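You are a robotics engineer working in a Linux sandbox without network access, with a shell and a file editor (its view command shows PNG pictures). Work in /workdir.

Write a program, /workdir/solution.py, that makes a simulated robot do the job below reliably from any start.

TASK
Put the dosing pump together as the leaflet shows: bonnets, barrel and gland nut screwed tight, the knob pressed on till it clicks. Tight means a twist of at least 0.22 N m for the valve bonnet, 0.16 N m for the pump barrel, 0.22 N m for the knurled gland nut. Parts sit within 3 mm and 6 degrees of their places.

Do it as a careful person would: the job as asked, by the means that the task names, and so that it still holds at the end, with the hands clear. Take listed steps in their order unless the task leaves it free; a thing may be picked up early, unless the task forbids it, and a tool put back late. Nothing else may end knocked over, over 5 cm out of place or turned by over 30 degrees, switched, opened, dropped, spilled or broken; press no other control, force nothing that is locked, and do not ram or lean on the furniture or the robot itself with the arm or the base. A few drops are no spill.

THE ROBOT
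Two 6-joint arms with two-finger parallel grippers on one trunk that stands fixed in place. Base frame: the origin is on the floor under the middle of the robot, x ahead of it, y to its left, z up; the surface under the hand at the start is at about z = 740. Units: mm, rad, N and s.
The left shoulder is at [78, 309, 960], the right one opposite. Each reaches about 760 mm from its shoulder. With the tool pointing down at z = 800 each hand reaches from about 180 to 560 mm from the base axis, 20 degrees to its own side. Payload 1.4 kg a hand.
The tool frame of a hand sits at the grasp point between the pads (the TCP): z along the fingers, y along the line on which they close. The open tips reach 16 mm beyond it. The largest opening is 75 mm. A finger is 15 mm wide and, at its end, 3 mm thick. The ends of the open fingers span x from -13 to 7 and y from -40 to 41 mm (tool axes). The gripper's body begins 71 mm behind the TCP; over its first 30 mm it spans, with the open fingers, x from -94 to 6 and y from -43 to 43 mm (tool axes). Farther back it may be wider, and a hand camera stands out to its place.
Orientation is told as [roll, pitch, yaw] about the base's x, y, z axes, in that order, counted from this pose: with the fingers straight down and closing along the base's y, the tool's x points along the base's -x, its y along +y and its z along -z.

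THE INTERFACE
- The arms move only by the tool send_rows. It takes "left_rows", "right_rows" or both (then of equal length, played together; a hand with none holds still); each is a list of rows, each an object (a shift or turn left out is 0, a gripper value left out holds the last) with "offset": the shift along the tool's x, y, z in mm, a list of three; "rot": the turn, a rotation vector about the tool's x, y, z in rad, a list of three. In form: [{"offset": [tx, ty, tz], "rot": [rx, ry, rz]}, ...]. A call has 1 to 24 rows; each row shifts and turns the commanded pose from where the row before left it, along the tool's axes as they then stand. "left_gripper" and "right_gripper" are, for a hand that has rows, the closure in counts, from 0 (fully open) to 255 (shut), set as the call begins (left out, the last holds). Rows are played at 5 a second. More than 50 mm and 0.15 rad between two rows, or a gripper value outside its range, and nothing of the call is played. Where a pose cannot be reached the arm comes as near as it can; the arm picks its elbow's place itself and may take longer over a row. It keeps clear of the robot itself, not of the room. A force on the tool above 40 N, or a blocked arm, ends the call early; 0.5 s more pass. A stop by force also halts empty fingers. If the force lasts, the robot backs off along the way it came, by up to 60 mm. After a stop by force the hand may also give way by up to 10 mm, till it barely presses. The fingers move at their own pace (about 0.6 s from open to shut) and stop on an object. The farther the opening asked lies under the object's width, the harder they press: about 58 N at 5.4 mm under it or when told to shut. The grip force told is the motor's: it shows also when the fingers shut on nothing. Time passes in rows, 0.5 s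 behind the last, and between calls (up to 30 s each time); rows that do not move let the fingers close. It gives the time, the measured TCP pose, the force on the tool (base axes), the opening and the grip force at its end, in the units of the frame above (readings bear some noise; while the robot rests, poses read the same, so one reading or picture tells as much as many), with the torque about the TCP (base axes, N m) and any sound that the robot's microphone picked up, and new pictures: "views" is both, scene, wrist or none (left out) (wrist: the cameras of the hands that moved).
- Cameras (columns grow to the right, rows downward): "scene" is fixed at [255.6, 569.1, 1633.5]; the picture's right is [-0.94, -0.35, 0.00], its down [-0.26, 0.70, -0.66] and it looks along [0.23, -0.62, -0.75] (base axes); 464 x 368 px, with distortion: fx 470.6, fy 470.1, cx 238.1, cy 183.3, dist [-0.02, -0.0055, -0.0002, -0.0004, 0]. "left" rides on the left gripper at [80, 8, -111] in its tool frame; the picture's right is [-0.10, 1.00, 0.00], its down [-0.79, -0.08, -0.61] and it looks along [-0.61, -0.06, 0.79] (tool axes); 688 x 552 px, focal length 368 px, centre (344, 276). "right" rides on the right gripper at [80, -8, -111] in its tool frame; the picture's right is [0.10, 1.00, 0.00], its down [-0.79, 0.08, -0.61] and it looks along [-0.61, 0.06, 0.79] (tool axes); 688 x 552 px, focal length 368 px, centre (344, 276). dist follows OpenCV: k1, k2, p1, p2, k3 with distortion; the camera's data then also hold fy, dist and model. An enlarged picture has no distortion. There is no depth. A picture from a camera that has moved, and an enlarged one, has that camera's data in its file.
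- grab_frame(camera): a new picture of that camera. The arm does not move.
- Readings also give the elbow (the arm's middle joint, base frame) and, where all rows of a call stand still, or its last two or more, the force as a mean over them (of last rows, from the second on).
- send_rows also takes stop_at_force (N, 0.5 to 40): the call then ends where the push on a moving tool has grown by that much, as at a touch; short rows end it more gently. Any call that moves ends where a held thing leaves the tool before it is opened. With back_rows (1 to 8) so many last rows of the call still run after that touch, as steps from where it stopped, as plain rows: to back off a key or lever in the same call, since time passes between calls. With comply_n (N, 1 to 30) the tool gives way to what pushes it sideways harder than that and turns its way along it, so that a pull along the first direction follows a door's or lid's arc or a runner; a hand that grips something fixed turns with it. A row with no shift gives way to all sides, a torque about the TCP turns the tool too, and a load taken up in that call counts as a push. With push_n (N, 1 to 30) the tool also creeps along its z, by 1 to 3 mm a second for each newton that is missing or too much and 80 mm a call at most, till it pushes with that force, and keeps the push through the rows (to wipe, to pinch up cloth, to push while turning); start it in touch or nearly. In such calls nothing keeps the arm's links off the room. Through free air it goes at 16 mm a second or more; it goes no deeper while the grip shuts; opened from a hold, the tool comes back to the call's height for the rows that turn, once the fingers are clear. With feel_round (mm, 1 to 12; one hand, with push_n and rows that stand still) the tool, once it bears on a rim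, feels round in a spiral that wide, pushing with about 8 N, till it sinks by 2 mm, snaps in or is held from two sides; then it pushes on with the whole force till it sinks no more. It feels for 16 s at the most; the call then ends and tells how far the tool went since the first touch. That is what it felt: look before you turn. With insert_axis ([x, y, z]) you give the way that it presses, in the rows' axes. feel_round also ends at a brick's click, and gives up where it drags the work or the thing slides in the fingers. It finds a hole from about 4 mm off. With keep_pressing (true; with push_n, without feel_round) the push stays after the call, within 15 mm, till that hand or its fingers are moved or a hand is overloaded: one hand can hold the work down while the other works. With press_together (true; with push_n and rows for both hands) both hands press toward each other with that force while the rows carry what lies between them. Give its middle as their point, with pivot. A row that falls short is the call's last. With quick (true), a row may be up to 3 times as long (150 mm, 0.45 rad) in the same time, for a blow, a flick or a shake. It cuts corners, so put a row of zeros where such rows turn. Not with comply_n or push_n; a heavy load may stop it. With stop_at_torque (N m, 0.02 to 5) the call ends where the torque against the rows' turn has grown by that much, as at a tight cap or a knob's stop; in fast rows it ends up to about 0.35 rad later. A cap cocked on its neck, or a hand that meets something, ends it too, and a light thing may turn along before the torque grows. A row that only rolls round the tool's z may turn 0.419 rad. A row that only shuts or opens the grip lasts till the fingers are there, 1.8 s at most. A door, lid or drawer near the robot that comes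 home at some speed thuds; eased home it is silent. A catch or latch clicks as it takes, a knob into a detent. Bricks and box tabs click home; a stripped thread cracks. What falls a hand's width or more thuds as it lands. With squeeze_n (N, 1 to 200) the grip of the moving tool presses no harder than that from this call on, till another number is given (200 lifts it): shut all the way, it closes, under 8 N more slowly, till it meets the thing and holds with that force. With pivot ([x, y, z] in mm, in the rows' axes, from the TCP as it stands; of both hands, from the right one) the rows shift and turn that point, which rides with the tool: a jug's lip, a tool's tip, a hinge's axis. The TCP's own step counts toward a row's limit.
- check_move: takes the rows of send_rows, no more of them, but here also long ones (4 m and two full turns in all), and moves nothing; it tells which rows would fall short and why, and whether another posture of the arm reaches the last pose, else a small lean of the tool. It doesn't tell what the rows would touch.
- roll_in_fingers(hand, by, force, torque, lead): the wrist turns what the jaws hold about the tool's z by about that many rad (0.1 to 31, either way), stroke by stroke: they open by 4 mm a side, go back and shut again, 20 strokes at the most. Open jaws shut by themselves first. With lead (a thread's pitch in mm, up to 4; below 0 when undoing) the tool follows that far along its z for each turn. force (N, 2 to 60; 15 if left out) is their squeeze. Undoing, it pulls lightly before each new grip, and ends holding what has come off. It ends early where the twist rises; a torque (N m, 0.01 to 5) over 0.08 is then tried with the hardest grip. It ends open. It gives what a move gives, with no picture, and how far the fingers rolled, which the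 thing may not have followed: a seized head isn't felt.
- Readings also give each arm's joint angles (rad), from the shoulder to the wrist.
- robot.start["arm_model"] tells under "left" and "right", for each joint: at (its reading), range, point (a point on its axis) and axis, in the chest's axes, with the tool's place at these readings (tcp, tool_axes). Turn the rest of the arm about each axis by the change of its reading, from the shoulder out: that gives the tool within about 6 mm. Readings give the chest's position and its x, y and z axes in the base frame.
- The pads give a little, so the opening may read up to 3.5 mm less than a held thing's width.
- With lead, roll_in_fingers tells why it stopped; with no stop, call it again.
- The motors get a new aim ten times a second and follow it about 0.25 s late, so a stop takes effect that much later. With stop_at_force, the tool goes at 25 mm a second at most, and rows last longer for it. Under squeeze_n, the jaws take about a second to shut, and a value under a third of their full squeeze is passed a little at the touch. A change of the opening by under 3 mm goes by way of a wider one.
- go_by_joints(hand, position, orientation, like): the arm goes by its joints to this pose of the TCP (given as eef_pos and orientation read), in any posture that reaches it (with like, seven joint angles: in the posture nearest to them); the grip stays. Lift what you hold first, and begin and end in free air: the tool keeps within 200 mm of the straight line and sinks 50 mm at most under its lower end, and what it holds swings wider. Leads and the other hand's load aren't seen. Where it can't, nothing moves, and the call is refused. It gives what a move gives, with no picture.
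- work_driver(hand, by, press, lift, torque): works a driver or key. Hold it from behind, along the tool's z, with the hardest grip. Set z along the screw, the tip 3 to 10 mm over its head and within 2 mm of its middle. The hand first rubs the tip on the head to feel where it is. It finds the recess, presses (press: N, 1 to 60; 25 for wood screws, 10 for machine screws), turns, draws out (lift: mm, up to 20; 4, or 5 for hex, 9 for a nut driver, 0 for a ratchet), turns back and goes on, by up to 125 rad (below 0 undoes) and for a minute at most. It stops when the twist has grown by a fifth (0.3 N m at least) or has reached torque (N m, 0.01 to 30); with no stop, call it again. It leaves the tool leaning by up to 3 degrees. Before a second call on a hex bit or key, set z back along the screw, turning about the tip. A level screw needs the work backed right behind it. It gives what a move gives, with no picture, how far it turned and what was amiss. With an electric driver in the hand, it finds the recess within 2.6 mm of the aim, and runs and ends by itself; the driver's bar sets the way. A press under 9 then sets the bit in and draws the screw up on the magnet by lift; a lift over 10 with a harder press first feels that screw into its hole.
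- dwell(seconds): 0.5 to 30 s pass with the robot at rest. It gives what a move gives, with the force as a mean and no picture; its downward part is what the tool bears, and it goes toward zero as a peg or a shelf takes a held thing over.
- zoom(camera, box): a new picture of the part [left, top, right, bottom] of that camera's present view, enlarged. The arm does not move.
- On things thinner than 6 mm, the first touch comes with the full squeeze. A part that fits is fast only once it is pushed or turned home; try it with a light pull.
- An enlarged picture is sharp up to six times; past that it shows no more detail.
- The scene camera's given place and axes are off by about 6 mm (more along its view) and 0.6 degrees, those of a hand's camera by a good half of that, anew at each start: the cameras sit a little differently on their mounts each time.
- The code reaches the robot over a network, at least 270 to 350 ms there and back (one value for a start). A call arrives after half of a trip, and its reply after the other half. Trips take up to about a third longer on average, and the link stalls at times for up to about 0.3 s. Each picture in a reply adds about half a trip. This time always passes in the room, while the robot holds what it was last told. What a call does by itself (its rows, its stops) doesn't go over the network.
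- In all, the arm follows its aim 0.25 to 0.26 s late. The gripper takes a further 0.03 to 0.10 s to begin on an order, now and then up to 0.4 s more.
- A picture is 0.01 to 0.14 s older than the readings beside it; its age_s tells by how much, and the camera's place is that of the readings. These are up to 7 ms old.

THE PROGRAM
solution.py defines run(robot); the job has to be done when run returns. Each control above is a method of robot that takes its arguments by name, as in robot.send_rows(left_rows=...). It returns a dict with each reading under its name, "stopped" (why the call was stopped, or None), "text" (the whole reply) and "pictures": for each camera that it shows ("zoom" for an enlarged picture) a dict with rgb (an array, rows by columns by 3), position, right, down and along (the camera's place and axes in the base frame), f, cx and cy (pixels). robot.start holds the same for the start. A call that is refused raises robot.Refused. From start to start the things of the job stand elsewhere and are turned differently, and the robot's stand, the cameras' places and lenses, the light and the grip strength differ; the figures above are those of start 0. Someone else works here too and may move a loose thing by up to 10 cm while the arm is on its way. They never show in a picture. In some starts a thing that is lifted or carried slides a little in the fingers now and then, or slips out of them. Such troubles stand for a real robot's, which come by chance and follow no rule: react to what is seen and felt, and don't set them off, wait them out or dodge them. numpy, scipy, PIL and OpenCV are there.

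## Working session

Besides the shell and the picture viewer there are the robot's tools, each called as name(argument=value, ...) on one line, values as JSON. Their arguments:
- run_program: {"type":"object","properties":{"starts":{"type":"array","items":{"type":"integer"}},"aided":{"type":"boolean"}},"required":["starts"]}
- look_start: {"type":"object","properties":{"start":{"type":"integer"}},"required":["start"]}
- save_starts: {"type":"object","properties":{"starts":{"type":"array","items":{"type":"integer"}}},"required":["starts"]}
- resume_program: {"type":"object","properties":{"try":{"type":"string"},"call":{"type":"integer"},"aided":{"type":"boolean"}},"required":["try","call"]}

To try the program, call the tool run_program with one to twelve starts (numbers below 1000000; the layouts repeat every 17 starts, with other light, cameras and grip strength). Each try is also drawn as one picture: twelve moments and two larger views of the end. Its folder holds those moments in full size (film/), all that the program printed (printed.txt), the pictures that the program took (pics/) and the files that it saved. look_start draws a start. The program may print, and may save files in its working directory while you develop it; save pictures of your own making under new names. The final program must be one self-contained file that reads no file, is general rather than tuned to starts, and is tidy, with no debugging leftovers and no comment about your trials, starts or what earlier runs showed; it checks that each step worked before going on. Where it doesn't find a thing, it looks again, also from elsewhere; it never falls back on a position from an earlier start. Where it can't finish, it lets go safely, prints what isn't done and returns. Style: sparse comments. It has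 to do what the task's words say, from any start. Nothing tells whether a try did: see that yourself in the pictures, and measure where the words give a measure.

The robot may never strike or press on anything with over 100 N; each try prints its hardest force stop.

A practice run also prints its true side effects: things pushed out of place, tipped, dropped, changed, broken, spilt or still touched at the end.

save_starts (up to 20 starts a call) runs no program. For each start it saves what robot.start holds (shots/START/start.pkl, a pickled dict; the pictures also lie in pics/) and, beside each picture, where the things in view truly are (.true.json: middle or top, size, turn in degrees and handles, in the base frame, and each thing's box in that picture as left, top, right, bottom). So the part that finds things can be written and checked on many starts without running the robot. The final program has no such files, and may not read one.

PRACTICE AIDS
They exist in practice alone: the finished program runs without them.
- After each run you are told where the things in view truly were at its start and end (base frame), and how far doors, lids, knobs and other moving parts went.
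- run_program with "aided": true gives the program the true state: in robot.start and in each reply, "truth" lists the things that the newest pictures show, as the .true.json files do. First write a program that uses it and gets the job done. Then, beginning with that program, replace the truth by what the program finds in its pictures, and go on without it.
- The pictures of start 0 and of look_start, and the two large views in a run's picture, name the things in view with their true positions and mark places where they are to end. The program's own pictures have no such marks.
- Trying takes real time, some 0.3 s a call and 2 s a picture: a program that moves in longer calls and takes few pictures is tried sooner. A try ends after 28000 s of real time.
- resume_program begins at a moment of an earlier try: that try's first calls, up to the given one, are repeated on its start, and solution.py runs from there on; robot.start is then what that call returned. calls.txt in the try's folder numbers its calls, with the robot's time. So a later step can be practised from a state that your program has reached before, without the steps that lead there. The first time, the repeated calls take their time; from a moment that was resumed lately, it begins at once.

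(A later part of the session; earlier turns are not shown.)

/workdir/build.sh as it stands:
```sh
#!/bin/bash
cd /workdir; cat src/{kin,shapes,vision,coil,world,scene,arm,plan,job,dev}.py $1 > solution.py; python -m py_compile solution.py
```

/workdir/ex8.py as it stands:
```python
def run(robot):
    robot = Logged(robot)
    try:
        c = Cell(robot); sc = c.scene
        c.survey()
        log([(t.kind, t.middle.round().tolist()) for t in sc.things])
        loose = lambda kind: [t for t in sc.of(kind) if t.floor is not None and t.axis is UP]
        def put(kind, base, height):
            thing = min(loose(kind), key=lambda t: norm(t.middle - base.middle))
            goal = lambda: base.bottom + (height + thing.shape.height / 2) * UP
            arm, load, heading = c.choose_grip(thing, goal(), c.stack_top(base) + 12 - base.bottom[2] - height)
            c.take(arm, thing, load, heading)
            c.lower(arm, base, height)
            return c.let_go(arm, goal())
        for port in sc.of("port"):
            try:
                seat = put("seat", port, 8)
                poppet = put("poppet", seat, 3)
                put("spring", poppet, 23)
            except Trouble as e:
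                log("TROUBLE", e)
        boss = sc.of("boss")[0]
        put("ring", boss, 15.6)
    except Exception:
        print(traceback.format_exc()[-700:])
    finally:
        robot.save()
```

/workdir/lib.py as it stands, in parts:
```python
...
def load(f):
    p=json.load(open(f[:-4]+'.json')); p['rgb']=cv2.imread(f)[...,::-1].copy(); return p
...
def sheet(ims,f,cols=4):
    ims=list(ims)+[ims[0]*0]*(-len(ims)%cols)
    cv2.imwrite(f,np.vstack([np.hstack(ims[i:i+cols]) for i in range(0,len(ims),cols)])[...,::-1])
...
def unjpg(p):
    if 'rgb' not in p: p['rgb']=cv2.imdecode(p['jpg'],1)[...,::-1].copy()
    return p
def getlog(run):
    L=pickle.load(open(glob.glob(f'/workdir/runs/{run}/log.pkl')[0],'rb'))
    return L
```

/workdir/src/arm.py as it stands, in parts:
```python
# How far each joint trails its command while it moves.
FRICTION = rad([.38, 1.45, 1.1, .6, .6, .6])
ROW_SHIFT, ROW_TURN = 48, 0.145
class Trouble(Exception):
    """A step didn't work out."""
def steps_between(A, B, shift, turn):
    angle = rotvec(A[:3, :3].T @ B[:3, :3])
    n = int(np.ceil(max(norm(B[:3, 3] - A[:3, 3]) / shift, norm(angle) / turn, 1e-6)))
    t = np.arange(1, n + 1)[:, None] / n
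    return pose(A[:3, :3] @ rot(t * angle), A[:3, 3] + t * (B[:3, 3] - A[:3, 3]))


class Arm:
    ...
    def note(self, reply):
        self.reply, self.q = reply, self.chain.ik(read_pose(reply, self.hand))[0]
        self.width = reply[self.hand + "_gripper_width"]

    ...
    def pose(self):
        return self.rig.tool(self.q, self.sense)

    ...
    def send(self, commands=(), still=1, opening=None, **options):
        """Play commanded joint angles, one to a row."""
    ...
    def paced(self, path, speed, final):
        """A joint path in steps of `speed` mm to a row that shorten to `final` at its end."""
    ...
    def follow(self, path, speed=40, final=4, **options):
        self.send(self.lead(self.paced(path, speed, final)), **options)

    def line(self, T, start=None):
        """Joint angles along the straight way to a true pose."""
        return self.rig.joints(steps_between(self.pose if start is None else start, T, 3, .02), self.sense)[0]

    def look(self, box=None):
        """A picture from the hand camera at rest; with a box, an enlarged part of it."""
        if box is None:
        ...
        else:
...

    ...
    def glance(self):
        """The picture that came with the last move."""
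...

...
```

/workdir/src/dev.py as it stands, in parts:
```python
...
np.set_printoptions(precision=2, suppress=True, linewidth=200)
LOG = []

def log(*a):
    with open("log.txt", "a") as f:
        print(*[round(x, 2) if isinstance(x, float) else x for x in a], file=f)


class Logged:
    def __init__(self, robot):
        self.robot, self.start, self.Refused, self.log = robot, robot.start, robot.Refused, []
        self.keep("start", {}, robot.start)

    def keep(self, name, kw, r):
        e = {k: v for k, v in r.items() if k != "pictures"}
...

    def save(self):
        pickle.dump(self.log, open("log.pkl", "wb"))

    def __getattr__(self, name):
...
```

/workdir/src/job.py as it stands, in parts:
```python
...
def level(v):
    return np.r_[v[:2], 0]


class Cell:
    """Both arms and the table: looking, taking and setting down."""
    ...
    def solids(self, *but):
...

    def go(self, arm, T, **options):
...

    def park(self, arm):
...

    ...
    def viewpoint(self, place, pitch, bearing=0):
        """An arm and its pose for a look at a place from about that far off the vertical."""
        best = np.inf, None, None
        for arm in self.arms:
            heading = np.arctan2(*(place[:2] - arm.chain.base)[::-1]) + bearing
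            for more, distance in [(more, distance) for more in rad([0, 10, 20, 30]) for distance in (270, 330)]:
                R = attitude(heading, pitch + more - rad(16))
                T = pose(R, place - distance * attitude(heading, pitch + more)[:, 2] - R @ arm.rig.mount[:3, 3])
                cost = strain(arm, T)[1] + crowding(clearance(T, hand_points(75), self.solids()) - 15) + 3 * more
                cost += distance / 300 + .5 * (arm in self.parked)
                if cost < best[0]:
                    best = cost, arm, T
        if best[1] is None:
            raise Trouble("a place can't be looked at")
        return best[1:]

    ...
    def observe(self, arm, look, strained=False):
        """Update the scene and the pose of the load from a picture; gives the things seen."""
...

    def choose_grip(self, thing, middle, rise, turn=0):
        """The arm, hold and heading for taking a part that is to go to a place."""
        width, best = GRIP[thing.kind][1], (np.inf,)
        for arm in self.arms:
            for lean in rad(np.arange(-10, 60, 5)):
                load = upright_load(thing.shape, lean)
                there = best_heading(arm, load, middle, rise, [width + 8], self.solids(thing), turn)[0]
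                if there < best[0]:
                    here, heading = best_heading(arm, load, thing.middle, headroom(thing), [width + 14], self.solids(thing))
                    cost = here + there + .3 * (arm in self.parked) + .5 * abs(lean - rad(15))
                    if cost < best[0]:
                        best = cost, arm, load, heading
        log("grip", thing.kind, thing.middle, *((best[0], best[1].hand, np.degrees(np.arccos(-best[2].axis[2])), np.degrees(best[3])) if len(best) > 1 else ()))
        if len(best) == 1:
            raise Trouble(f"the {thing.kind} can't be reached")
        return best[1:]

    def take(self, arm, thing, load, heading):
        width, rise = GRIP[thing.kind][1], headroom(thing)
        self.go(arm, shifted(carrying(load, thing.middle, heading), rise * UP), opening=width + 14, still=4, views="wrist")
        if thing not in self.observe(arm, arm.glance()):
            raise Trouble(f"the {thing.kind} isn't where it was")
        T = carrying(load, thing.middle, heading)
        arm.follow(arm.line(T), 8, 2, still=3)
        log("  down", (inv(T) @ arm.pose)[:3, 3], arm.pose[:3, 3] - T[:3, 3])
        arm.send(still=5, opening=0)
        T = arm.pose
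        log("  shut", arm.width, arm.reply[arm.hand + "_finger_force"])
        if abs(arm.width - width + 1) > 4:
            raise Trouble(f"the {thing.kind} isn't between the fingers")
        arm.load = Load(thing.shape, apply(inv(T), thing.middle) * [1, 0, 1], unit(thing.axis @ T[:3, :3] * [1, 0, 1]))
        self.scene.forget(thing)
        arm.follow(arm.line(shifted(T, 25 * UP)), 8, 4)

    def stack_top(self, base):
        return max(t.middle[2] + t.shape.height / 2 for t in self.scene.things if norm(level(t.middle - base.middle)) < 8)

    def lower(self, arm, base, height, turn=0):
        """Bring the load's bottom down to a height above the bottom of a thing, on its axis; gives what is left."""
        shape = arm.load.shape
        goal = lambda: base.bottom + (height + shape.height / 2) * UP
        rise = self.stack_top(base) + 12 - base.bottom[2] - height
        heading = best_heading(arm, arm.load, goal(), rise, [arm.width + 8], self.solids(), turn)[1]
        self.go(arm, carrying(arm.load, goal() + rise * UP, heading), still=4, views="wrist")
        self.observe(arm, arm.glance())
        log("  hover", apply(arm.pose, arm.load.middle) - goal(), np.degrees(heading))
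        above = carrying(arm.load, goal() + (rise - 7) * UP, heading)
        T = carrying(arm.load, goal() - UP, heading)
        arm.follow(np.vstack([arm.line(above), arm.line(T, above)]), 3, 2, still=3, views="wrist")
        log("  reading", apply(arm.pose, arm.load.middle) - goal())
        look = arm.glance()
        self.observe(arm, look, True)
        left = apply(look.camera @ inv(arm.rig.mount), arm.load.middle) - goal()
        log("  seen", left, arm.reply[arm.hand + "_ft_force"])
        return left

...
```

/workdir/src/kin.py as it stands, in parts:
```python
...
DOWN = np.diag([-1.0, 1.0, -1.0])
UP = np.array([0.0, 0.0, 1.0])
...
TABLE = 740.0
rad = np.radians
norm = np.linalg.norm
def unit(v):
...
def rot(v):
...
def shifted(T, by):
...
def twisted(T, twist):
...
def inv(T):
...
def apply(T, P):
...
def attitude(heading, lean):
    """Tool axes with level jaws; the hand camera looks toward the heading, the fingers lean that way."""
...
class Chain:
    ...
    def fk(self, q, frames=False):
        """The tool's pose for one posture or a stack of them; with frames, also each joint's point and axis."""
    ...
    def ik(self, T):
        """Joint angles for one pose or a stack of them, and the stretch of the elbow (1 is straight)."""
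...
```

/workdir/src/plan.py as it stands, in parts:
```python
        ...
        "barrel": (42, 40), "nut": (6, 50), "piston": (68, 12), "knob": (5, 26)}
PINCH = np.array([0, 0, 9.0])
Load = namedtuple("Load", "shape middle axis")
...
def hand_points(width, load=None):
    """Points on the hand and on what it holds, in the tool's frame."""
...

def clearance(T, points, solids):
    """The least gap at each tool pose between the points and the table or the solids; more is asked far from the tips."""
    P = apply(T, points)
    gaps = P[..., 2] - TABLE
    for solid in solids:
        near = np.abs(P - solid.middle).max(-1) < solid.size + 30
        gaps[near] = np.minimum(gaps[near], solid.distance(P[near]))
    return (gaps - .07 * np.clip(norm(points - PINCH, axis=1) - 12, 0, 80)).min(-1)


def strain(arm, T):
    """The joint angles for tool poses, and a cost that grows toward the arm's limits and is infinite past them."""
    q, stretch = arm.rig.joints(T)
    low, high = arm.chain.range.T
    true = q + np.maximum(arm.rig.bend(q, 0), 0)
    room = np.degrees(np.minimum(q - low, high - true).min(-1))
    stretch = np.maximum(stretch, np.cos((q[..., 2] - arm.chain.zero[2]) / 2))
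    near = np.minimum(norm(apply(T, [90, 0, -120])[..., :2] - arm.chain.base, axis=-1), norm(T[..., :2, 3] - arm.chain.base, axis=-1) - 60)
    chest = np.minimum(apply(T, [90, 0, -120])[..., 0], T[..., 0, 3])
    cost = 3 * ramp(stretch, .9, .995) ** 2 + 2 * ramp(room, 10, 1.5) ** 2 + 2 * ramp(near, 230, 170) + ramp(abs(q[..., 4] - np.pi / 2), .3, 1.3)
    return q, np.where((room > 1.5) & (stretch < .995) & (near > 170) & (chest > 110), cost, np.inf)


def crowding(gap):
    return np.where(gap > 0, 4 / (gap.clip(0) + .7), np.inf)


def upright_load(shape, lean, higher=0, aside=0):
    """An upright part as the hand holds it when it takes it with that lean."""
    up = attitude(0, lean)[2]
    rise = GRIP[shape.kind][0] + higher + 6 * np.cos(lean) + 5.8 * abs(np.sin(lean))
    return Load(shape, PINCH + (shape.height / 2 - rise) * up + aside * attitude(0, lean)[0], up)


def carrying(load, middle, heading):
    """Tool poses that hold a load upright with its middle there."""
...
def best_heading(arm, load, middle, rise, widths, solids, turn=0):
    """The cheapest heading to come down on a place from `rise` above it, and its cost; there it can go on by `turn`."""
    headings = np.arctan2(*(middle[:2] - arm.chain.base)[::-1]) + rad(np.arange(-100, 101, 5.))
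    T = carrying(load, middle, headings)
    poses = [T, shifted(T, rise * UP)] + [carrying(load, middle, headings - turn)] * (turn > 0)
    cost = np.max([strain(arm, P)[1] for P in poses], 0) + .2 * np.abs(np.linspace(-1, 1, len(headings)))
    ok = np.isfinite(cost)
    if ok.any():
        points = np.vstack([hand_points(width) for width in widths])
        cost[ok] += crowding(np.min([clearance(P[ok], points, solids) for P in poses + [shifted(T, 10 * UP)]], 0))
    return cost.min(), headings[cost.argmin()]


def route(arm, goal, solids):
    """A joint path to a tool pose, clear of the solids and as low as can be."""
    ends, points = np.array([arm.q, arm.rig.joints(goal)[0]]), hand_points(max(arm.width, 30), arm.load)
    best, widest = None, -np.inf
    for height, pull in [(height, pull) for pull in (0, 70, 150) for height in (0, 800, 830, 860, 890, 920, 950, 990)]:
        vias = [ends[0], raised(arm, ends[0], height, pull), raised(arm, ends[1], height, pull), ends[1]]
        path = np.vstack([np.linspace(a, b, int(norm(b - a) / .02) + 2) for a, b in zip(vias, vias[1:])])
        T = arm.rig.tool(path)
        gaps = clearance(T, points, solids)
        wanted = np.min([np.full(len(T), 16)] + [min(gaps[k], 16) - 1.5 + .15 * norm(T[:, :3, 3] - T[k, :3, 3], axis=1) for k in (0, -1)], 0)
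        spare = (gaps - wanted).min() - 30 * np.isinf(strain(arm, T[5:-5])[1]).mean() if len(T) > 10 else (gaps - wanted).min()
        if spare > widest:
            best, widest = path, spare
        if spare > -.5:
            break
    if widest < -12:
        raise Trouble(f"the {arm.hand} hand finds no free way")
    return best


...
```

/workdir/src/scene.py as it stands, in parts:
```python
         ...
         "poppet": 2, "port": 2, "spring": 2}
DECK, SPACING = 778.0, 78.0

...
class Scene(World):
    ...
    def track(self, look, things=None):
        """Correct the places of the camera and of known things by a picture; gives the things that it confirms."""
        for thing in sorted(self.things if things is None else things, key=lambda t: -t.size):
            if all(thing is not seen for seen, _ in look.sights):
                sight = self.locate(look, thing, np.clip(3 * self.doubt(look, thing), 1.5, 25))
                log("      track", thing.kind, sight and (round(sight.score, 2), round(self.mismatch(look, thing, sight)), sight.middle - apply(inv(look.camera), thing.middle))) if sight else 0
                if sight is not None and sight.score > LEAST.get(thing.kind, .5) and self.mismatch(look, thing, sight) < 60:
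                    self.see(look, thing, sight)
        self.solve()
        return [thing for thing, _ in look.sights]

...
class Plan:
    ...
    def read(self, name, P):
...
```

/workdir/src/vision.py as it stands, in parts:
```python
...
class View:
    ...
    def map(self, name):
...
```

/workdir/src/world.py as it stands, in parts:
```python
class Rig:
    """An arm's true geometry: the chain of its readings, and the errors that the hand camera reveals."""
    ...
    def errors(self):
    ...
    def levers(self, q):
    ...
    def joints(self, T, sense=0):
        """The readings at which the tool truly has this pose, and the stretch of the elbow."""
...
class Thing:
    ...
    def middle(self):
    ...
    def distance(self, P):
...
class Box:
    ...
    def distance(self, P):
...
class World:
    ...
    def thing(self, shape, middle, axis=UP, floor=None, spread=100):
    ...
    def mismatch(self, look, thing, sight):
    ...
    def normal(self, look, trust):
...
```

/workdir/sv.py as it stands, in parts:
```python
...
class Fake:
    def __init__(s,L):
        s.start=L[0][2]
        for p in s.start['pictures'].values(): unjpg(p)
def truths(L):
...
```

```bash
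cd /workdir; grep -v track runs/011_start5/log.txt | cut -c1-200; grep track runs/011_start5/log.txt | sed -n 60,90p
```

```text
spring? [617.85 206.46 752.  ] 0.690178 [625.18 206.46 744.94] [ 0.06 -0.02  1.  ]
spring? [502.25 485.97 752.  ] 0.4888103 [503.42 486.37 756.54] [-0.01  0.02  1.  ]
[('boss', [487.0, 93.0, 789.0]), ('port', [489.0, 171.0, 787.0]), ('port', [486.0, 14.0, 788.0]), ('ring', [610.0, 85.0, 744.0]), ('poppet', [411.0, 98.0, 755.0]), ('nut', [505.0, -117.0, 752.0]), ('b
grip seat [391.2  169.54 748.52] 1.55 left 15.0 -21.48
  down [ 5.39 -0.63  1.49] [-4.71  1.18 -2.83]
  shut 27.0 49.8
   load seat 0.65 [ 0.07 -0.11 -0.82] [-0.36  0.37  0.09]
  hover [-0.14 -0.01 18.85] -16.74
  reading [-3.76  2.19  8.02]
   load seat 0.72 [ 0.21  0.02 -0.33] [-0.08  0.14  0.02]
  seen [-3.82  1.6   8.26] [-0.9, 0.0, 10.6]
  left seat True [0.02 0.14 0.15] [488.74 170.96 787.55]
grip poppet [411.42  98.04 755.1 ] 2.58 left 10.0 -29.87
  down [ 5.27 -0.78  2.96] [-4.44  1.66 -3.83]
  shut 17.8 50.1
   load poppet 0.8 [-1.37 -0.18  1.17] [ 0.07  0.38 -0.01]
  hover [-3.38 -0.18 22.47] -116.73
  reading [-3.31  1.48 12.63]
   load poppet 0.78 [-0.5   0.03  0.85] [-0.59 -0.42  0.1 ]
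  seen [-3.56  2.19 13.21] [-0.7, -0.1, 12.5]
  left poppet False [-0. -0. -0.] [488.69 171.   791.1 ]
grip spring [622.49 206.86 747.99] 1.99 left 35.0 -9.39
  down [4.44 0.18 0.55] [-3.25  0.72 -3.  ]
  shut 12.5 50.4
   load spring 0.29657486 [-2.9  -0.52  4.62] [ 0.08 -1.14 -0.04]
  hover [-2.37  1.09 17.2 ] -16.74
  reading [-4.88  0.09 -6.56]
   load spring 0.31481442 [-5.52 -1.03  7.48] [ 0.68  0.19 -0.46]
  seen [-1.09 -4.67 -0.05] [-0.4, 0.4, 1.5]
  left spring True [-2.05 -3.4  -0.97] [483.98 171.49 806.27]
grip seat [358.02 249.73 748.86] 1.71 left 20.0 -54.56
  down [ 5.5  -5.2   1.96] [-6.85  0.65 -3.73]
  shut 27.0 49.9
   load seat 0.71 [-0.61  0.04 -0.09] [ 0.32 -0.95 -0.1 ]
  hover [ 1.4   0.98 18.15] -33.73
  reading [-2.22  1.21  7.65]
   load seat 0.73 [-0.1   0.03  0.09] [ 0.09 -0.44 -0.02]
  seen [-2.34  2.81  8.1 ] [1.7, 0.7, 1.6]
  left seat True [ 0.14 -0.12  0.06] [488.48  13.85 787.88]
grip poppet [647.56 252.78 754.36] 3.5 left 35.0 -4.58
  down [5.8  2.77 0.79] [-4.07  3.11 -3.97]
  shut 17.8 50.3
   load poppet 0.83 [-1.6  -0.22  2.01] [-0.4   0.71  0.27]
  hover [ 38.61 -17.81  26.42] -133.73
  reading [ 24.64 -14.77 -10.76]
   load poppet 0.82 [-1.03 -0.12  1.52] [-0.06  0.32  0.05]
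  seen [ 24.26 -17.17 -12.12] [-0.9, 0.5, 1.7]
  left poppet False [-0. -0. -0.] [488.45  13.81 790.87]
grip spring [508.95 488.29 748.03] 1.95 left 25.0 57.76
  down [4.48 1.48 1.21] [-3.15 -2.21 -2.99]
  shut 12.4 49.8
   load spring 0.25506097 [ 3.99 -3.   -5.55] [-3.22  7.6   2.16]
  hover [-0.6   1.96 16.11] -33.73
  reading [-2.09  1.32 -3.52]
   load spring 0.23387347 [ 3.43 -2.84 -3.96] [-3.96  9.37  2.87]
  seen [-2.18  2.16 -3.62] [0.1, -0.5, 0.9]
  left spring False [-0. -0.  0.] [488.45  13.81 813.87]
grip ring [612.6   84.73 743.42]
      track port (np.float64(0.74), 2, array([ 1.04,  0.61, -0.34]))
      track poppet (np.float64(0.74), 3, array([0.55, 0.42, 0.23]))
      track poppet (np.float64(0.78), 4, array([3.83, 0.64, 5.78]))
      track seat (np.float64(0.79), 1, array([ 0.9 ,  0.61, -0.36]))
      track boss (np.float64(0.24), 32, array([ 0.68,  0.09, -2.82]))
      track bush (np.float64(0.52), 5, array([ 3.  ,  1.25, -2.9 ]))
      track port (np.float64(0.63), 16, array([ 0.29, -2.62,  1.42]))
      track port (np.float64(0.59), 33, array([  1.49,  -4.05, -16.21]))
      track poppet (np.float64(0.7), 3, array([ 0.52,  0.71, -0.67]))
      track knob (np.float64(0.82), 3, array([-0.57,  1.31,  1.31]))
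      track seat (np.float64(0.76), 2, array([ 1.02,  0.31, -0.35]))
      track nut (np.float64(0.7), 6, array([-4.29, -1.92, -7.9 ]))
      track boss (np.float64(0.57), 31, array([-1.42, -1.5 , -1.24]))
      track ring (np.float64(0.82), 2, array([ 0.26, -0.67,  1.42]))
      track port (np.float64(0.5), 60, array([-1.34,  3.75, -1.81]))
      track port (np.float64(0.77), 6, array([-2.72, -0.35, -5.61]))
      track knob (np.float64(0.77), 2, array([-0.75,  0.28, -2.85]))
      track seat (np.float64(0.84), 2, array([-0.44,  1.28, -1.32]))
      track seat (np.float64(0.77), 2, array([-0.04,  0.1 ,  0.25]))
      track nut (np.float64(0.7), 3, array([-4.34, -3.21, -8.37]))
      track boss (np.float64(0.33), 21, array([ 3.71, -7.18, 18.11]))
      track ring (np.float64(0.81), 0, array([ 0.53, -0.89,  1.11]))
      track port (np.float64(0.51), 4, array([-1.24,  3.62, -3.41]))
      track port (np.float64(0.35), 39, array([10.  , -9.67, 37.81]))
      track knob (np.float64(0.76), 0, array([-0.55, -0.04,  1.43]))
      track seat (np.float64(0.83), 0, array([-0.  , -0.34, -0.67]))
      track seat (np.float64(0.46), 5, array([ 0.01, -6.46,  2.24]))
      track nut (np.float64(0.68), 23, array([10.62,  4.83, 20.51]))
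      track boss (np.float64(0.56), 50, array([-1.86, -1.46, -3.88]))
      track bush (np.float64(0.79), 1, array([-1.16, -0.32, -0.27]))
      track ring (np.float64(0.81), 1, array([ 0.43, -0.79,  0.97]))
```

```bash
cd /workdir; cat > jt.py <<'E'
from sv import *
def cmds(L):
    rb=Fake(L); sc=Scene(); arms={h:Arm(rb,sc,h) for h in('left','right')}; cmd={}; prev={}
    for i,(n,kw,e) in enumerate(L):
        if n=='go_by_joints': cmd[kw['hand']]=pose(Rotation.from_euler('xyz',kw['orientation']).as_matrix()@DOWN,kw['position'])
        for h,a in arms.items():
            if h+'_rows' in kw:
                Q=[a.chain.ik(cmd[h])[0]]
                for r in kw[h+'_rows']: cmd[h]=cmd[h]@pose(rot(np.array(r.get('rot',[0,0,0.]))),r.get('offset',[0,0,0])); Q.append(a.chain.ik(cmd[h])[0])
                q0=a.q; a.note(e)
                yield i,h,a,np.array(Q),q0,a.q,kw,e
if __name__=='__main__':
    L=getlog(sys.argv[1]); lo,hi=int(sys.argv[2]),int(sys.argv[3])
    for i,h,a,Q,q0,q,kw,e in cmds(L):
        if lo<=i<=hi: print(i,len(Q)-1,'moved',np.degrees(q-q0).round(1),'cmd-q',np.degrees(Q[-1]-q).round(2),e[h+'_ft_force'])
E
python jt.py 011_start5 26 52
cat > pv.py <<'E'
from lib import *
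L=getlog(sys.argv[1]); cols=int(sys.argv[2]); w=int(sys.argv[3]); ims=[]
crop=eval(os.environ.get('CROP','None'))
for i in map(int,sys.argv[4:]):
    for c,p in L[i][2]['pictures'].items():
        im=unjpg(p)['rgb']
        if crop and c!='zoom': im=im[crop[1]:crop[3],crop[0]:crop[2]]
        ims.append(cv2.putText(cv2.resize(im,(w,w*4//5),interpolation=cv2.INTER_AREA if im.shape[1]>w else cv2.INTER_CUBIC),str(i),(2,14),0,.5,(255,255,0)))
sheet(ims,'v/a.png',cols)
E
python - <<'E'
from lib import *
print([(i,list(e['pictures'])[0][0]) for i,(n,kw,e) in enumerate(getlog('011_start5')) if e['pictures']][14:])
E
```

```text
26 7 moved [ 0.  -3.9 -1.4  5.1 -0.  -0. ] cmd-q [ 0.35 -1.36 -0.93  0.55 -0.05  0.63] [0.5, -0.3, -0.8]
27 13 moved [ -5.1  12.9 -32.6  19.8   0.3   0.2] cmd-q [-0.26  1.37 -1.2   0.68  0.49  0.5 ] [-2.9, 0.3, -0.1]
28 12 moved [ 0.   0.6  1.6 -1.6  0.1  0. ] cmd-q [-0.    2.33  1.84 -3.18  0.73  0.56] [-0.9, 0.0, 10.6]
29 3 moved [ 0.   1.3  1.  -2.4  0.2  0. ] cmd-q [-0.02  1.06  0.79 -0.74  0.5   0.54] [0.7, 0.0, 0.5]
30 11 moved [-0.  -2.4 -3.4  5.7 -0.  -0. ] cmd-q [-0.   -1.72 -0.47  0.34  0.61  0.62] [0.1, 0.3, -0.9]
31 14 moved [13.3 -1.7 10.1 -4.  -0.8 -0.4] cmd-q [ 0.07  1.1   0.93 -0.89 -0.25 -0.53] [-0.8, -0.6, 1.4]
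32 11 moved [-0.5  4.2  2.6 -6.6  0.1 -0.3] cmd-q [-0.14  1.06  0.77 -0.87  0.55 -0.26] [1.1, -0.7, 1.1]
33 5 moved [-0.  -0.   0.1 -0.2 -0.  -0. ] cmd-q [-0.13  1.09  0.66 -0.68  0.55 -0.25] [1.8, 0.2, 4.3]
34 7 moved [-0.1 -3.1 -1.1  4.   0.1  0.1] cmd-q [-0.33 -1.29 -1.35  0.84  0.35 -0.65] [0.6, -0.5, -0.8]
35 24 moved [-11.4   5.2 -21.4  27.8  -9.  -98.5] cmd-q [-0.26  1.08  0.88 -0.81 -0.48 -0.31] [-0.6, -0.6, 1.2]
36 14 moved [-0.1  0.4  1.6 -2.2  0.3  0.5] cmd-q [-0.34  2.6   2.28 -3.52  0.38  0.33] [-0.7, -0.1, 12.5]
37 3 moved [-0.   0.7  1.3 -2.3  0.1  0. ] cmd-q [-0.32  1.94  0.97 -1.19  0.27  0.29] [-0.8, -0.3, 7.1]
38 11 moved [-0.1 -2.  -4.9  7.1  0.   0.1] cmd-q [-0.34 -1.84 -0.65  0.33  0.49  0.37] [0.6, 0.5, -1.0]
39 1 moved [-0.2  0.  -0.1 -1.   0.1  1.6] cmd-q [-0.39  1.59 -1.02 -0.6   0.68  1.25] [-2.5, 1.1, 0.7]
40 24 moved [ -8.2  10.3   1.8 -47.6   8.5  96.9] cmd-q [-0.25  1.69  0.28 -0.52  0.85  0.67] [0.1, -0.6, 1.3]
41 11 moved [-0.   4.   0.8 -4.5  0.4  0.3] cmd-q [-0.37  1.36  0.83 -0.97  0.51  0.35] [-0.2, 0.0, 1.9]
42 5 moved [-0.1 -0.1  0.2 -0.3  0.2  0. ] cmd-q [-0.27  1.43  0.64 -0.62  0.33  0.34] [-0.9, -0.1, 3.4]
43 7 moved [-0.  -2.4 -0.9  3.5  0.2  0.1] cmd-q [-0.34 -1.88 -0.94  0.69  0.45  0.47] [-0.9, -0.4, -0.5]
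44 15 moved [  7.7 -32.   38.2  -5.9  -0.6  -0.4] cmd-q [ 0.24 -1.46  0.9  -0.99 -0.52 -0.6 ] [2.7, -0.5, -0.5]
45 12 moved [ 0.1  2.8  2.  -4.3 -0.2 -0.1] cmd-q [ 0.29  1.03  0.65 -0.8  -0.38 -0.56] [-0.4, 0.4, 1.5]
46 3 moved [ 0.1  0.1  0.1 -0.1  0.   0.1] cmd-q [ 0.2   0.98  0.56 -0.66 -0.42 -0.64] [0.3, -0.4, 0.8]
47 11 moved [ 0.2 -4.  -3.3  7.1 -0.  -0. ] cmd-q [ 0.19 -1.4  -0.82  0.56 -0.54 -0.57] [-0.8, 0.0, -1.3]
48 15 moved [-10.1  -7.   22.8   4.5 -14.3 -45.8] cmd-q [-0.53 -0.94  0.46  0.58 -0.71 -0.68] [0.6, -0.8, -1.0]
49 11 moved [-0.1  6.6  1.6 -6.8  0.2 -0. ] cmd-q [-0.37  0.87  0.82 -1.24  0.41 -0.32] [0.4, -0.7, 0.8]
50 5 moved [-0.1  0.   0.1 -0.1 -0.1 -0.2] cmd-q [-0.31  0.85  0.77 -1.13  0.52 -0.16] [-0.6, -0.9, 5.1]
51 7 moved [ 0.  -5.1 -1.7  6.4  0.1  0.1] cmd-q [-0.2  -1.06 -0.78  0.26  0.54 -0.24] [-1.0, 0.3, -1.0]
52 18 moved [ 26.7  34.3 -67.6  26.6  14.3  45.8] cmd-q [ 0.34  1.17 -0.98  0.1   0.68  0.5 ] [-0.8, 2.0, -1.2]
[(18, 'l'), (19, 'l'), (20, 'z'), (21, 'l'), (22, 'z'), (23, 'l'), (27, 'l'), (28, 'l'), (30, 'l'), (31, 'l'), (35, 'l'), (36, 'l'), (38, 'l'), (40, 'l'), (44, 'l'), (45, 'l'), (47, 'l'), (48, 'l'), (52, 'l'), (53, 'l'), (55, 'l'), (56, 'l'), (61, 'l'), (63, 'l'), (65, 'l'), (67, 'l'), (72, 'l'), (73, 'l'), (75, 'l')]
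```

```bash
cd /workdir; cat > ex9.py <<'E'
def run(robot):
    robot = Logged(robot); out = []
    try:
        c = Cell(robot); rng = np.random.default_rng(1)
        for arm in c.arms:
            for k in range(30):
                while True:
                    r, az, lean, psi = rng.uniform(330, 600), rng.uniform(-.5, .5), rng.uniform(.1, .7), rng.uniform(-.5, .5)
                    T = pose(attitude(az + psi, lean), np.r_[arm.chain.base + r * np.array([np.cos(az), np.sin(az)]), 885])
                    if strain(arm, shifted(T, 40 * UP))[1] < 1.5: break
                mode = k % 3
                q0 = arm.rig.joints(T)[0]
                tw = np.zeros((1, 6))
                if mode:
                    tw = np.stack(np.meshgrid(0, 0, 0, *[rad([-2.5, 0, 2.5])] * 3), -1).reshape(-1, 6)
                d = q0 - arm.rig.joints(twisted(shifted(T, 22 * UP), tw))[0]
                j = (np.abs(d) / rad([.4, 1, .8, 1, 1, 1])).min(1).argmax(); tw = tw[j]
                c.go(arm, twisted(shifted(T, 44 * UP), 2 * tw))
                rec = [arm.hand, mode, r]
                for goal in (twisted(shifted(T, 22 * UP), tw), shifted(T, rng.normal(0, .8, 3))):
                    before = arm.q
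                    q = arm.rig.joints(goal)[0]
                    arm.follow(np.linspace(arm.q, q, 5), *((3, 2) if mode < 2 else (1.5, 1)), still=3)
                    rec.append((before, q, arm.chain.ik(arm.command)[0], arm.q))
                out.append(rec)
    except Exception:
        print(traceback.format_exc()[-700:])
    pickle.dump(out, open("out.pkl", "wb")); robot.save()
E
./build.sh ex9.py; CROP="(144,60,544,380)" python pv.py 011_start5 4 380 27 28 31 35 40 44 45 47
```

```text
(no output)
```

run_program(starts=[5,10])

```text
start 5: the program ran to its end; ended at 666 s after 184 calls; force stops 0; side effects: none; picture: runs/012_start5/film.png
truly, at the start (base frame, mm): valve seat middle [388.0, 175.0, 748.0], turned -176.0 degrees; poppet middle [642.0, 262.0, 755.0], turned 171.0 degrees; valve spring middle [501.0, 495.0, 748.0], turned 136.0 degrees; valve seat middle [353.0, 256.0, 748.0], turned -85.0 degrees; poppet middle [409.0, 104.0, 755.0], turned 44.0 degrees; valve spring middle [619.0, 216.0, 748.0], turned -110.0 degrees; seal ring middle [609.0, 94.0, 744.0], turned -166.0 degrees; piston middle [658.0, -99.0, 792.0], turned -110.0 degrees; guide bush middle [341.0, -132.0, 748.0], turned -4.0 degrees; valve bonnet middle [395.0, 389.0, 775.0], turned -81.0 degrees; valve bonnet middle [400.0, 496.0, 775.0], turned -45.0 degrees; pump barrel middle [607.0, -296.0, 780.0], turned -71.0 degrees; knurled gland nut middle [506.0, -109.0, 752.0], turned -96.0 degrees; rod knob middle [360.0, -61.0, 751.0], turned -131.0 degrees
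truly, at the end (base frame, mm): valve seat middle [388.0, 175.0, 748.0], turned -176.0 degrees; poppet middle [642.0, 262.0, 755.0], turned 171.0 degrees; valve spring middle [501.0, 495.0, 748.0], turned 136.0 degrees; valve seat middle [353.0, 256.0, 748.0], turned -85.0 degrees; poppet middle [409.0, 104.0, 755.0], turned 44.0 degrees; valve spring middle [619.0, 216.0, 748.0], turned -110.0 degrees; seal ring middle [609.0, 94.0, 744.0], turned -166.0 degrees; piston middle [658.0, -99.0, 792.0], turned -110.0 degrees; guide bush middle [341.0, -132.0, 748.0], turned -4.0 degrees; valve bonnet middle [395.0, 389.0, 775.0], turned -81.0 degrees; valve bonnet middle [400.0, 496.0, 775.0], turned -45.0 degrees; pump barrel middle [607.0, -296.0, 780.0], turned -71.0 degrees; knurled gland nut middle [506.0, -109.0, 752.0], turned -96.0 degrees; rod knob middle [360.0, -61.0, 751.0], turned -131.0 degrees; leaflet middle [814.0, 154.0, 873.0], turned -88.0 degrees

start 10: the program ran to its end; ended at 664 s after 184 calls; force stops 0; side effects: none; picture: runs/012_start10/film.png
truly, at the start (base frame, mm): valve seat middle [325.0, -59.0, 748.0], turned 170.0 degrees; poppet middle [541.0, -82.0, 755.0], turned 12.0 degrees; valve spring middle [587.0, -7.0, 748.0], turned 113.0 degrees; valve seat middle [360.0, -131.0, 748.0], turned -45.0 degrees; poppet middle [395.0, 8.0, 755.0], turned -46.0 degrees; valve spring middle [477.0, 339.0, 748.0], turned 171.0 degrees; seal ring middle [626.0, -205.0, 744.0], turned 143.0 degrees; piston middle [336.0, -373.0, 792.0], turned 168.0 degrees; guide bush middle [570.0, -278.0, 748.0], turned 99.0 degrees; valve bonnet middle [615.0, 124.0, 775.0], turned 120.0 degrees; valve bonnet middle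 [429.0, -277.0, 775.0], turned 44.0 degrees; pump barrel middle [600.0, -109.0, 780.0], turned 14.0 degrees; knurled gland nut middle [561.0, -447.0, 752.0], turned -111.0 degrees; rod knob middle [355.0, -246.0, 751.0], turned 146.0 degrees
truly, at the end (base frame, mm): valve seat middle [325.0, -59.0, 748.0], turned 170.0 degrees; poppet middle [541.0, -82.0, 755.0], turned 12.0 degrees; valve spring middle [587.0, -7.0, 748.0], turned 113.0 degrees; valve seat middle [360.0, -131.0, 748.0], turned -45.0 degrees; valve spring middle [477.0, 339.0, 748.0], turned 171.0 degrees; seal ring middle [626.0, -205.0, 744.0], turned 143.0 degrees; piston middle [336.0, -373.0, 792.0], turned 168.0 degrees; guide bush middle [570.0, -278.0, 748.0], turned 99.0 degrees; valve bonnet middle [615.0, 124.0, 775.0], turned 120.0 degrees; valve bonnet middle [429.0, -277.0, 775.0], turned 44.0 degrees; pump barrel middle [600.0, -109.0, 780.0], turned 14.0 degrees; knurled gland nut middle [561.0, -447.0, 752.0], turned -111.0 degrees; rod knob middle [355.0, -246.0, 751.0], turned 146.0 degrees; leaflet middle [797.0, 23.0, 873.0], turned -92.0 degrees
```

View /workdir/v/a.png

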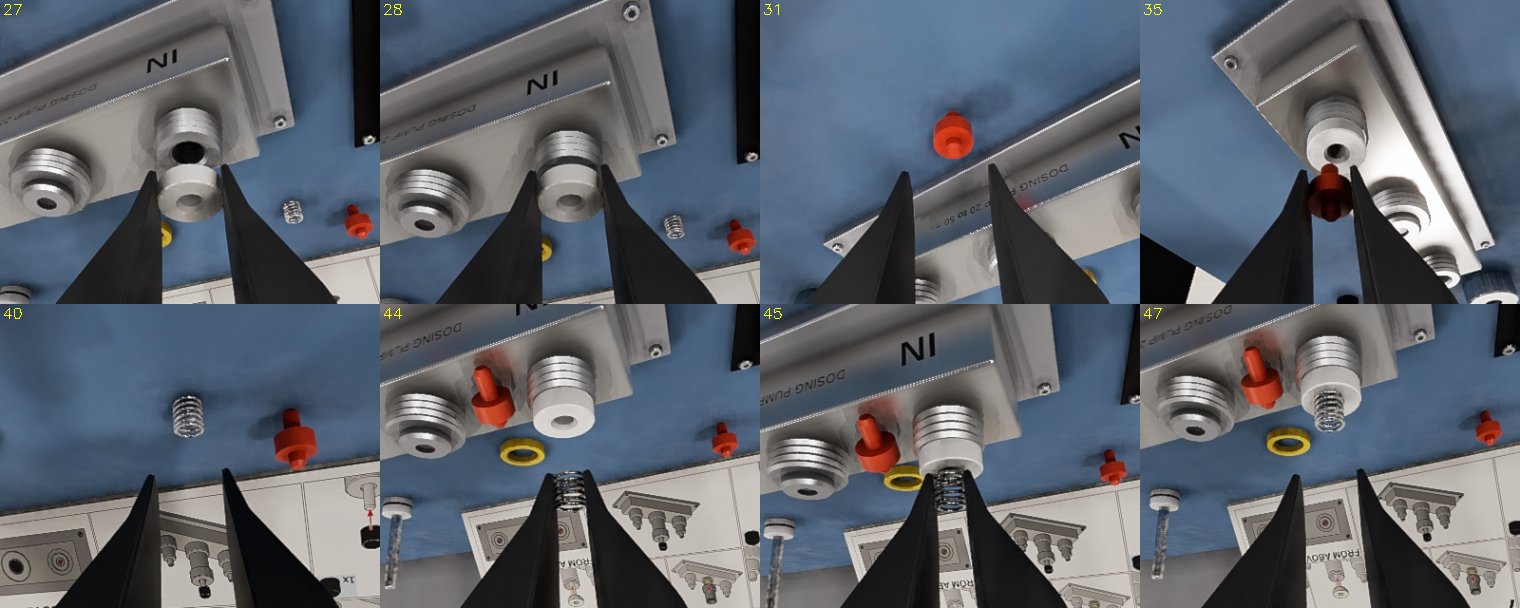

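```bash
cd /workdir; cat > z7.py <<'E'
from sv import *
for s in (5,10):
    out=pickle.load(open(f'runs/012_start{s}/out.pkl','rb')); L=getlog(f'012_start{s}'); rb=Fake(L)
    for h in('right','left'):
        rig=Rig(Scene(),rb.start,h); ch=rig.chain
        R=[o for o in out if o[0]==h]
        A=np.array([[x for x in o[3:]] for o in R]) # n,2,4,6
        mode=np.array([o[1] for o in R]); r=np.array([o[2] for o in R])
        lag=np.degrees(A[:,:,2]-A[:,:,3]); mv=np.degrees(A[:,:,1]-A[:,:,0]); sg=np.sign(mv)
        print(s,h)
        for m in (1,2):
            x=(lag*sg)[mode==m]
            print('  mode',m,'lag',x[:,1].mean(0),'sd',x[:,1].std(0),'d(2-1)',(x[:,1]-x[:,0]).mean(0),(x[:,1]-x[:,0]).std(0))
        lev=np.abs(np.array([rig.levers(a[1,1]) for a in A]))
        k=mode>0
        y=(lag*sg)[:,1]; 
        fit=[np.polyfit(lev[k,j],y[k,j],1) if j in(1,2,3) else np.array([0,y[k,j].mean()]) for j in range(6)]
        print('  fit',np.array(fit[1:4]).ravel())
        pred=np.array([np.polyval(fit[j],lev[:,j]) for j in range(6)]).T
        def miss(dq,k):
            o=[]
            for a,d in zip(A[k],dq[k]):
                T0,T1=ch.fk(a[1,1]),ch.fk(a[1,1]+rad(d)); u=unit(np.r_[T0[:2,3]-ch.base,0]); e=T1[:3,3]-T0[:3,3]; o.append([e@u,e@np.cross(UP,u),e[2]])
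            return np.sqrt((np.array(o)**2).mean(0))
        for m in (0,1,2): 
            got=np.degrees(A[:,1,3]-A[:,1,1])
            e=(pred-y)*sg[:,1]
            if m==0: e[:,[0,4,5]]=got[:,[0,4,5]]
            print('  mode',m,'as run',miss(got,mode==m),'learned',miss(e,mode==m),'rehearsed',miss(lag[:,0]-lag[:,1],mode==m),'half',miss((e+lag[:,0]-lag[:,1])/2,mode==m))
E
python z7.py
```

```text
5 right
  mode 1 lag [0.48 1.32 0.76 0.93 0.73 0.56] sd [0.11 0.37 0.39 0.31 0.11 0.23] d(2-1) [-0.02 -0.04 -0.15 -0.11  0.02 -0.06] [0.09 0.16 0.21 0.22 0.14 0.13]
  mode 2 lag [0.39 1.31 0.62 0.84 0.63 0.47] sd [0.17 0.21 0.12 0.23 0.22 0.19] d(2-1) [-0.04  0.    0.04  0.08  0.   -0.04] [0.1  0.17 0.22 0.27 0.16 0.16]
  fit [ 3.73 -0.18  4.58 -0.65  5.34  0.62]
  mode 0 as run [3.17 1.26 3.32] learned [0.94 1.29 1.88] rehearsed [1.47 2.16 7.53] half [1.13 1.03 3.61]
  mode 1 as run [3.77 0.84 4.23] learned [0.97 0.74 1.1 ] rehearsed [0.86 0.61 1.32] half [0.78 0.44 0.96]
  mode 2 as run [3.77 0.97 4.26] learned [0.82 0.9  1.9 ] rehearsed [0.53 0.6  1.57] half [0.55 0.65 1.57]
5 left
  mode 1 lag [0.36 1.17 0.59 0.66 0.69 0.62] sd [0.1  0.31 0.29 0.23 0.14 0.17] d(2-1) [-0.01 -0.03  0.12  0.04  0.03 -0.01] [0.09 0.24 0.32 0.2  0.19 0.15]
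  mode 2 lag [0.41 1.23 0.42 0.56 0.73 0.71] sd [0.11 0.19 0.31 0.24 0.19 0.17] d(2-1) [ 0.03 -0.06 -0.    0.04  0.13  0.02] [0.17 0.17 0.29 0.27 0.2  0.23]
  fit [ 4.22 -0.49  7.48 -1.68  3.22  0.45]
  mode 0 as run [3.87 0.78 5.75] learned [1.28 0.82 1.9 ] rehearsed [1.47 2.43 5.17] half [1.21 0.91 2.93]
  mode 1 as run [3.39 0.68 5.  ] learned [0.94 0.66 0.97] rehearsed [0.87 0.53 0.67] half [0.7  0.52 0.65]
  mode 2 as run [3.83 0.56 4.62] learned [1.09 0.64 0.89] rehearsed [0.6  0.92 0.64] half [0.66 0.71 0.65]
10 right
  mode 1 lag [0.34 1.21 0.43 0.62 0.79 0.65] sd [0.14 0.2  0.35 0.27 0.31 0.14] d(2-1) [ 0.05 -0.12 -0.16 -0.19  0.13  0.02] [0.11 0.24 0.31 0.21 0.13 0.23]
  mode 2 lag [0.32 1.35 0.49 0.7  0.71 0.79] sd [0.22 0.31 0.3  0.25 0.33 0.24] d(2-1) [-0.04  0.1  -0.08 -0.04 -0.01  0.06] [0.12 0.2  0.23 0.25 0.22 0.22]
  fit [ 2.82  0.15  4.18 -0.76  7.83  0.27]
  mode 0 as run [3.61 0.83 4.34] learned [0.77 0.88 1.54] rehearsed [0.86 1.44 2.04] half [0.58 0.68 1.62]
  mode 1 as run [3.78 0.97 4.72] learned [1.12 0.6  0.89] rehearsed [0.85 0.8  0.9 ] half [0.89 0.58 0.56]
  mode 2 as run [3.89 1.28 4.94] learned [0.69 0.93 1.16] rehearsed [0.89 0.59 1.79] half [0.62 0.6  1.26]
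10 left
  mode 1 lag [0.33 1.15 0.98 1.02 0.68 0.67] sd [0.18 0.57 0.38 0.23 0.08 0.19] d(2-1) [-0.03 -0.04  0.21  0.3   0.05 -0.04] [0.07 0.15 0.19 0.25 0.11 0.14]
  mode 2 lag [0.29 1.25 0.93 0.85 0.68 0.6 ] sd [0.19 0.44 0.22 0.16 0.19 0.26] d(2-1) [-0.03 -0.08  0.06  0.05 -0.05 -0.03] [0.05 0.13 0.14 0.12 0.14 0.15]
  fit [ 8.6  -2.24  3.05  0.06  7.36  0.57]
  mode 0 as run [3.26 1.01 5.36] learned [0.72 1.   3.29] rehearsed [0.49 1.9  1.11] half [0.51 0.85 1.98]
  mode 1 as run [3.49 1.52 5.4 ] learned [1.31 1.43 1.88] rehearsed [0.96 0.79 0.88] half [1.09 0.8  1.31]
  mode 2 as run [2.65 1.62 4.2 ] learned [0.68 1.33 1.26] rehearsed [0.51 0.5  1.12] half [0.42 0.67 0.4 ]
```

```bash
cd /workdir
python - <<'E'
s=open('src/plan.py').read()
a=s.index('def clearance('); b=s.index('def strain(')
s=s[:a]+'''def clearances(T, points, solids):
    """The gaps at each tool pose between the points and the table and each solid; more is asked far from the tips."""
    P, extra = apply(T, points), .07 * np.clip(norm(points - PINCH, axis=1) - 12, 0, 80)
    gaps = [(P[..., 2] - TABLE - extra).min(-1)]
    for solid in solids:
        near = np.abs(P - solid.middle).max(-1) < solid.size + 30
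        if near.any():
            gap = np.full(near.shape, 99.)
            gap[near] = solid.distance(P[near])
            gaps.append((gap - extra).min(-1))
    return np.array(gaps)


def crowding(T, points, solids):
    gaps = clearances(T, points, solids)
    return np.where(gaps > 0, np.maximum(4 / (gaps.clip(0) + .7) - .25, 0), np.inf).sum(0)


'''+s[b:]
a=s.index('def crowding(gap)'); b=s.index('def upright_load')
s=s[:a]+s[b:]
s=s.replace('''    poses = [T, shifted(T, rise * UP)] + [carrying(load, middle, headings - turn)] * (turn > 0)
    cost = np.max([strain(arm, P)[1] for P in poses], 0) + .2 * np.abs(np.linspace(-1, 1, len(headings)))''','''    poses = [T, shifted(T, rise * UP)] + [carrying(load, middle, headings - turn)] * (turn > 0)
    cost = np.max([strain(arm, P)[1] for P in poses + [shifted(T, (rise + RUN_UP) * UP)]], 0)
    cost += .2 * np.abs(np.linspace(-1, 1, len(headings)))''')
s=s.replace("cost[ok] += crowding(np.min([clearance(P[ok], points, solids) for P in poses + [shifted(T, 10 * UP)]], 0))","cost[ok] += np.max([crowding(P[ok], points, solids) for P in poses + [shifted(T, 10 * UP)]], 0)")
s=s.replace("gaps = clearance(T, points, solids)","gaps = clearances(T, points, solids).min(0)")
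s=s.replace("PINCH = np.array([0, 0, 9.0])","PINCH, RUN_UP = np.array([0, 0, 9.0]), 20")
open('src/plan.py','w').write(s)
s=open('src/arm.py').read()
s=s.replace("FRICTION = rad([.38, 1.45, 1.1, .6, .6, .6])","FRICTION = rad([.37, 1.2, .7, .72, .68, .62])")
s=s.replace('''    def line(self''','''    def lean_in(self, T, way):
        """A small tilt that, dying out on the way down to a pose, keeps every joint moving: none then sticks."""
        tilts = np.stack(np.meshgrid(0, 0, 0, *[rad([-2.5, 0, 2.5])] * 3), -1).reshape(-1, 6)
        moves = self.rig.joints(T)[0] - self.rig.joints(twisted(shifted(T, way * UP), tilts))[0]
        return tilts[(np.abs(moves) / [.4, 1, .8, 1, 1, 1]).min(1).argmax()]

    def carry_on(self, goals, speed, **options):
        """Go on through true poses in the same direction, with the lag that the joints have now."""
        lag = self.chain.ik(self.command)[0] - self.q
        path = np.vstack([self.line(goal, start) for start, goal in zip([self.pose] + goals, goals)])
        self.send(self.paced(path, speed, 1) + lag, **options)

    def line(self''')
open('src/arm.py','w').write(s)
s=open('src/job.py').read()
s=s.replace("crowding(clearance(T, hand_points(75), self.solids()) - 15) + 3 * more","3 * crowding(T, hand_points(75), self.solids()) + 3 * more")
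s=s.replace('''    def take(self''','''    def hover(self, arm, T, **options):
        """Come slowly down to a pose and take a picture; the way further down is then rehearsed."""
        tilt = arm.lean_in(shifted(T, -RUN_UP * UP), RUN_UP)
        self.go(arm, twisted(shifted(T, RUN_UP * UP), 2 * tilt), still=0, **options)
        arm.follow(arm.line(twisted(T, tilt)), 2, 1, still=3, views="wrist")
        return self.observe(arm, arm.glance())

    def take(self''')
s=s.replace('''        self.go(arm, shifted(carrying(load, thing.middle, heading), rise * UP), opening=width + 14, still=4, views="wrist")
        if thing not in self.observe(arm, arm.glance()):''','''        if thing not in self.hover(arm, shifted(carrying(load, thing.middle, heading), rise * UP), opening=width + 14):''')
s=s.replace("arm.follow(arm.line(T), 8, 2, still=3)","arm.carry_on([T], 3, still=3)")
s=s.replace('''        heading = best_heading(arm, arm.load, goal(), rise, [arm.width + 8], self.solids(), turn)[1]
        self.go(arm, carrying(arm.load, goal() + rise * UP, heading), still=4, views="wrist")
        self.observe(arm, arm.glance())
''','''        cost, heading = best_heading(arm, arm.load, goal(), rise, [arm.width + 8], self.solids(*self.stack(base)), turn)
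        if np.isinf(cost):
            raise Trouble(f"the {shape.kind}'s place can't be reached")
        self.hover(arm, carrying(arm.load, goal() + rise * UP, heading))
''')
s=s.replace('''        above = carrying(arm.load, goal() + (rise - 7) * UP, heading)
        T = carrying(arm.load, goal() - UP, heading)
        arm.follow(np.vstack([arm.line(above), arm.line(T, above)]), 3, 2, still=3, views="wrist")
''','''        T = carrying(arm.load, goal() - .5 * UP, heading)
        way = steps_between(arm.pose, shifted(T, max(0, rise - RUN_UP) * UP), 2, 1)
        way[:, :2, 3] += (T[:2, 3] - way[:, :2, 3]) * np.minimum(np.linspace(.2, 2, len(way)), 1)[:, None]
        arm.carry_on(list(way) + [T], 1.7, still=3, views="wrist")
''')
s=s.replace('''    def stack_top(self, base):
        return max(t.middle[2] + t.shape.height / 2 for t in self.scene.things if norm(level(t.middle - base.middle)) < 8)
''','''    def stack(self, base):
        return [thing for thing in self.scene.things if norm(level(thing.middle - base.middle)) < 8]

    def stack_top(self, base):
        return max(thing.middle[2] + thing.shape.height / 2 for thing in self.stack(base))
''')
s=s.replace("def choose_grip(self, thing, middle, rise, turn=0):","def choose_grip(self, thing, base, middle, rise, turn=0):")
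s=s.replace("[width + 8], self.solids(thing), turn)","[width + 8], self.solids(thing, *self.stack(base)), turn)")
open('src/job.py','w').write(s)
s=open('src/scene.py').read()
s=s.replace("DECK, SPACING = 778.0","DECK, SPACING = 779.5")
s=s.replace('''log("      track", thing.kind, sight and (round(sight.score, 2), round(self.mismatch(look, thing, sight)), sight.middle - apply(inv(look.camera), thing.middle))) if sight else 0''','''log("      track", thing.kind, sight.score, round(self.mismatch(look, thing, sight)), sight.middle - apply(inv(look.camera), thing.middle)) if sight else 0''')
open('src/scene.py','w').write(s)
s=open('src/dev.py').read()
s=s.replace('''    def save(self):
''','''    def save(self):
        pickle.dump(DUMPS, open("dumps.pkl", "wb"))
''')
s=s.replace("LOG = []","DUMPS, ROBOT = [], []")
s=s.replace('''        self.keep("start", {}, robot.start)
''','''        self.keep("start", {}, robot.start)
        ROBOT.append(self)
''')
s=s.replace('''        print(*[round(x, 2) if isinstance(x, float) else x for x in a], file=f)''','''        print(len(ROBOT[0].log) - 1, *["%.2f" % x if isinstance(x, (float, np.floating)) else x for x in a], file=f)''')
s+='''

def _observe(self, arm, look, *a, _plain=Cell.observe, **kw):
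    seen = _plain(self, arm, look, *a, **kw)
    DUMPS.append(dict(i=len(ROBOT[0].log) - 1, hand=arm.hand, C=look.camera, M=arm.rig.mount, width=arm.width, table=look.view.table,
                      load=arm.load and (arm.load.shape.kind, *arm.load[1:]), boxes=[(b.T, b.half) for b in self.scene.boxes], errors=arm.rig.errors.copy(),
                      things=[(t.kind, t.middle.copy(), t.axis, t in seen) for t in self.scene.things], wobble=look.wobble))
    return seen
Cell.observe = _observe
'''
open('src/dev.py','w').write(s)
s=open('ex8.py').read()
s=s.replace("c.choose_grip(thing, goal()","c.choose_grip(thing, base, goal()")
s=s.replace('''        put("ring", boss, 15.6)
''','''        put("ring", boss, 15.6)
        c.park(c.arms[0]); c.park(c.arms[1])
''')
open('ex8.py','w').write(s)
E
./build.sh ex8.py
```

```text
(no output)
```

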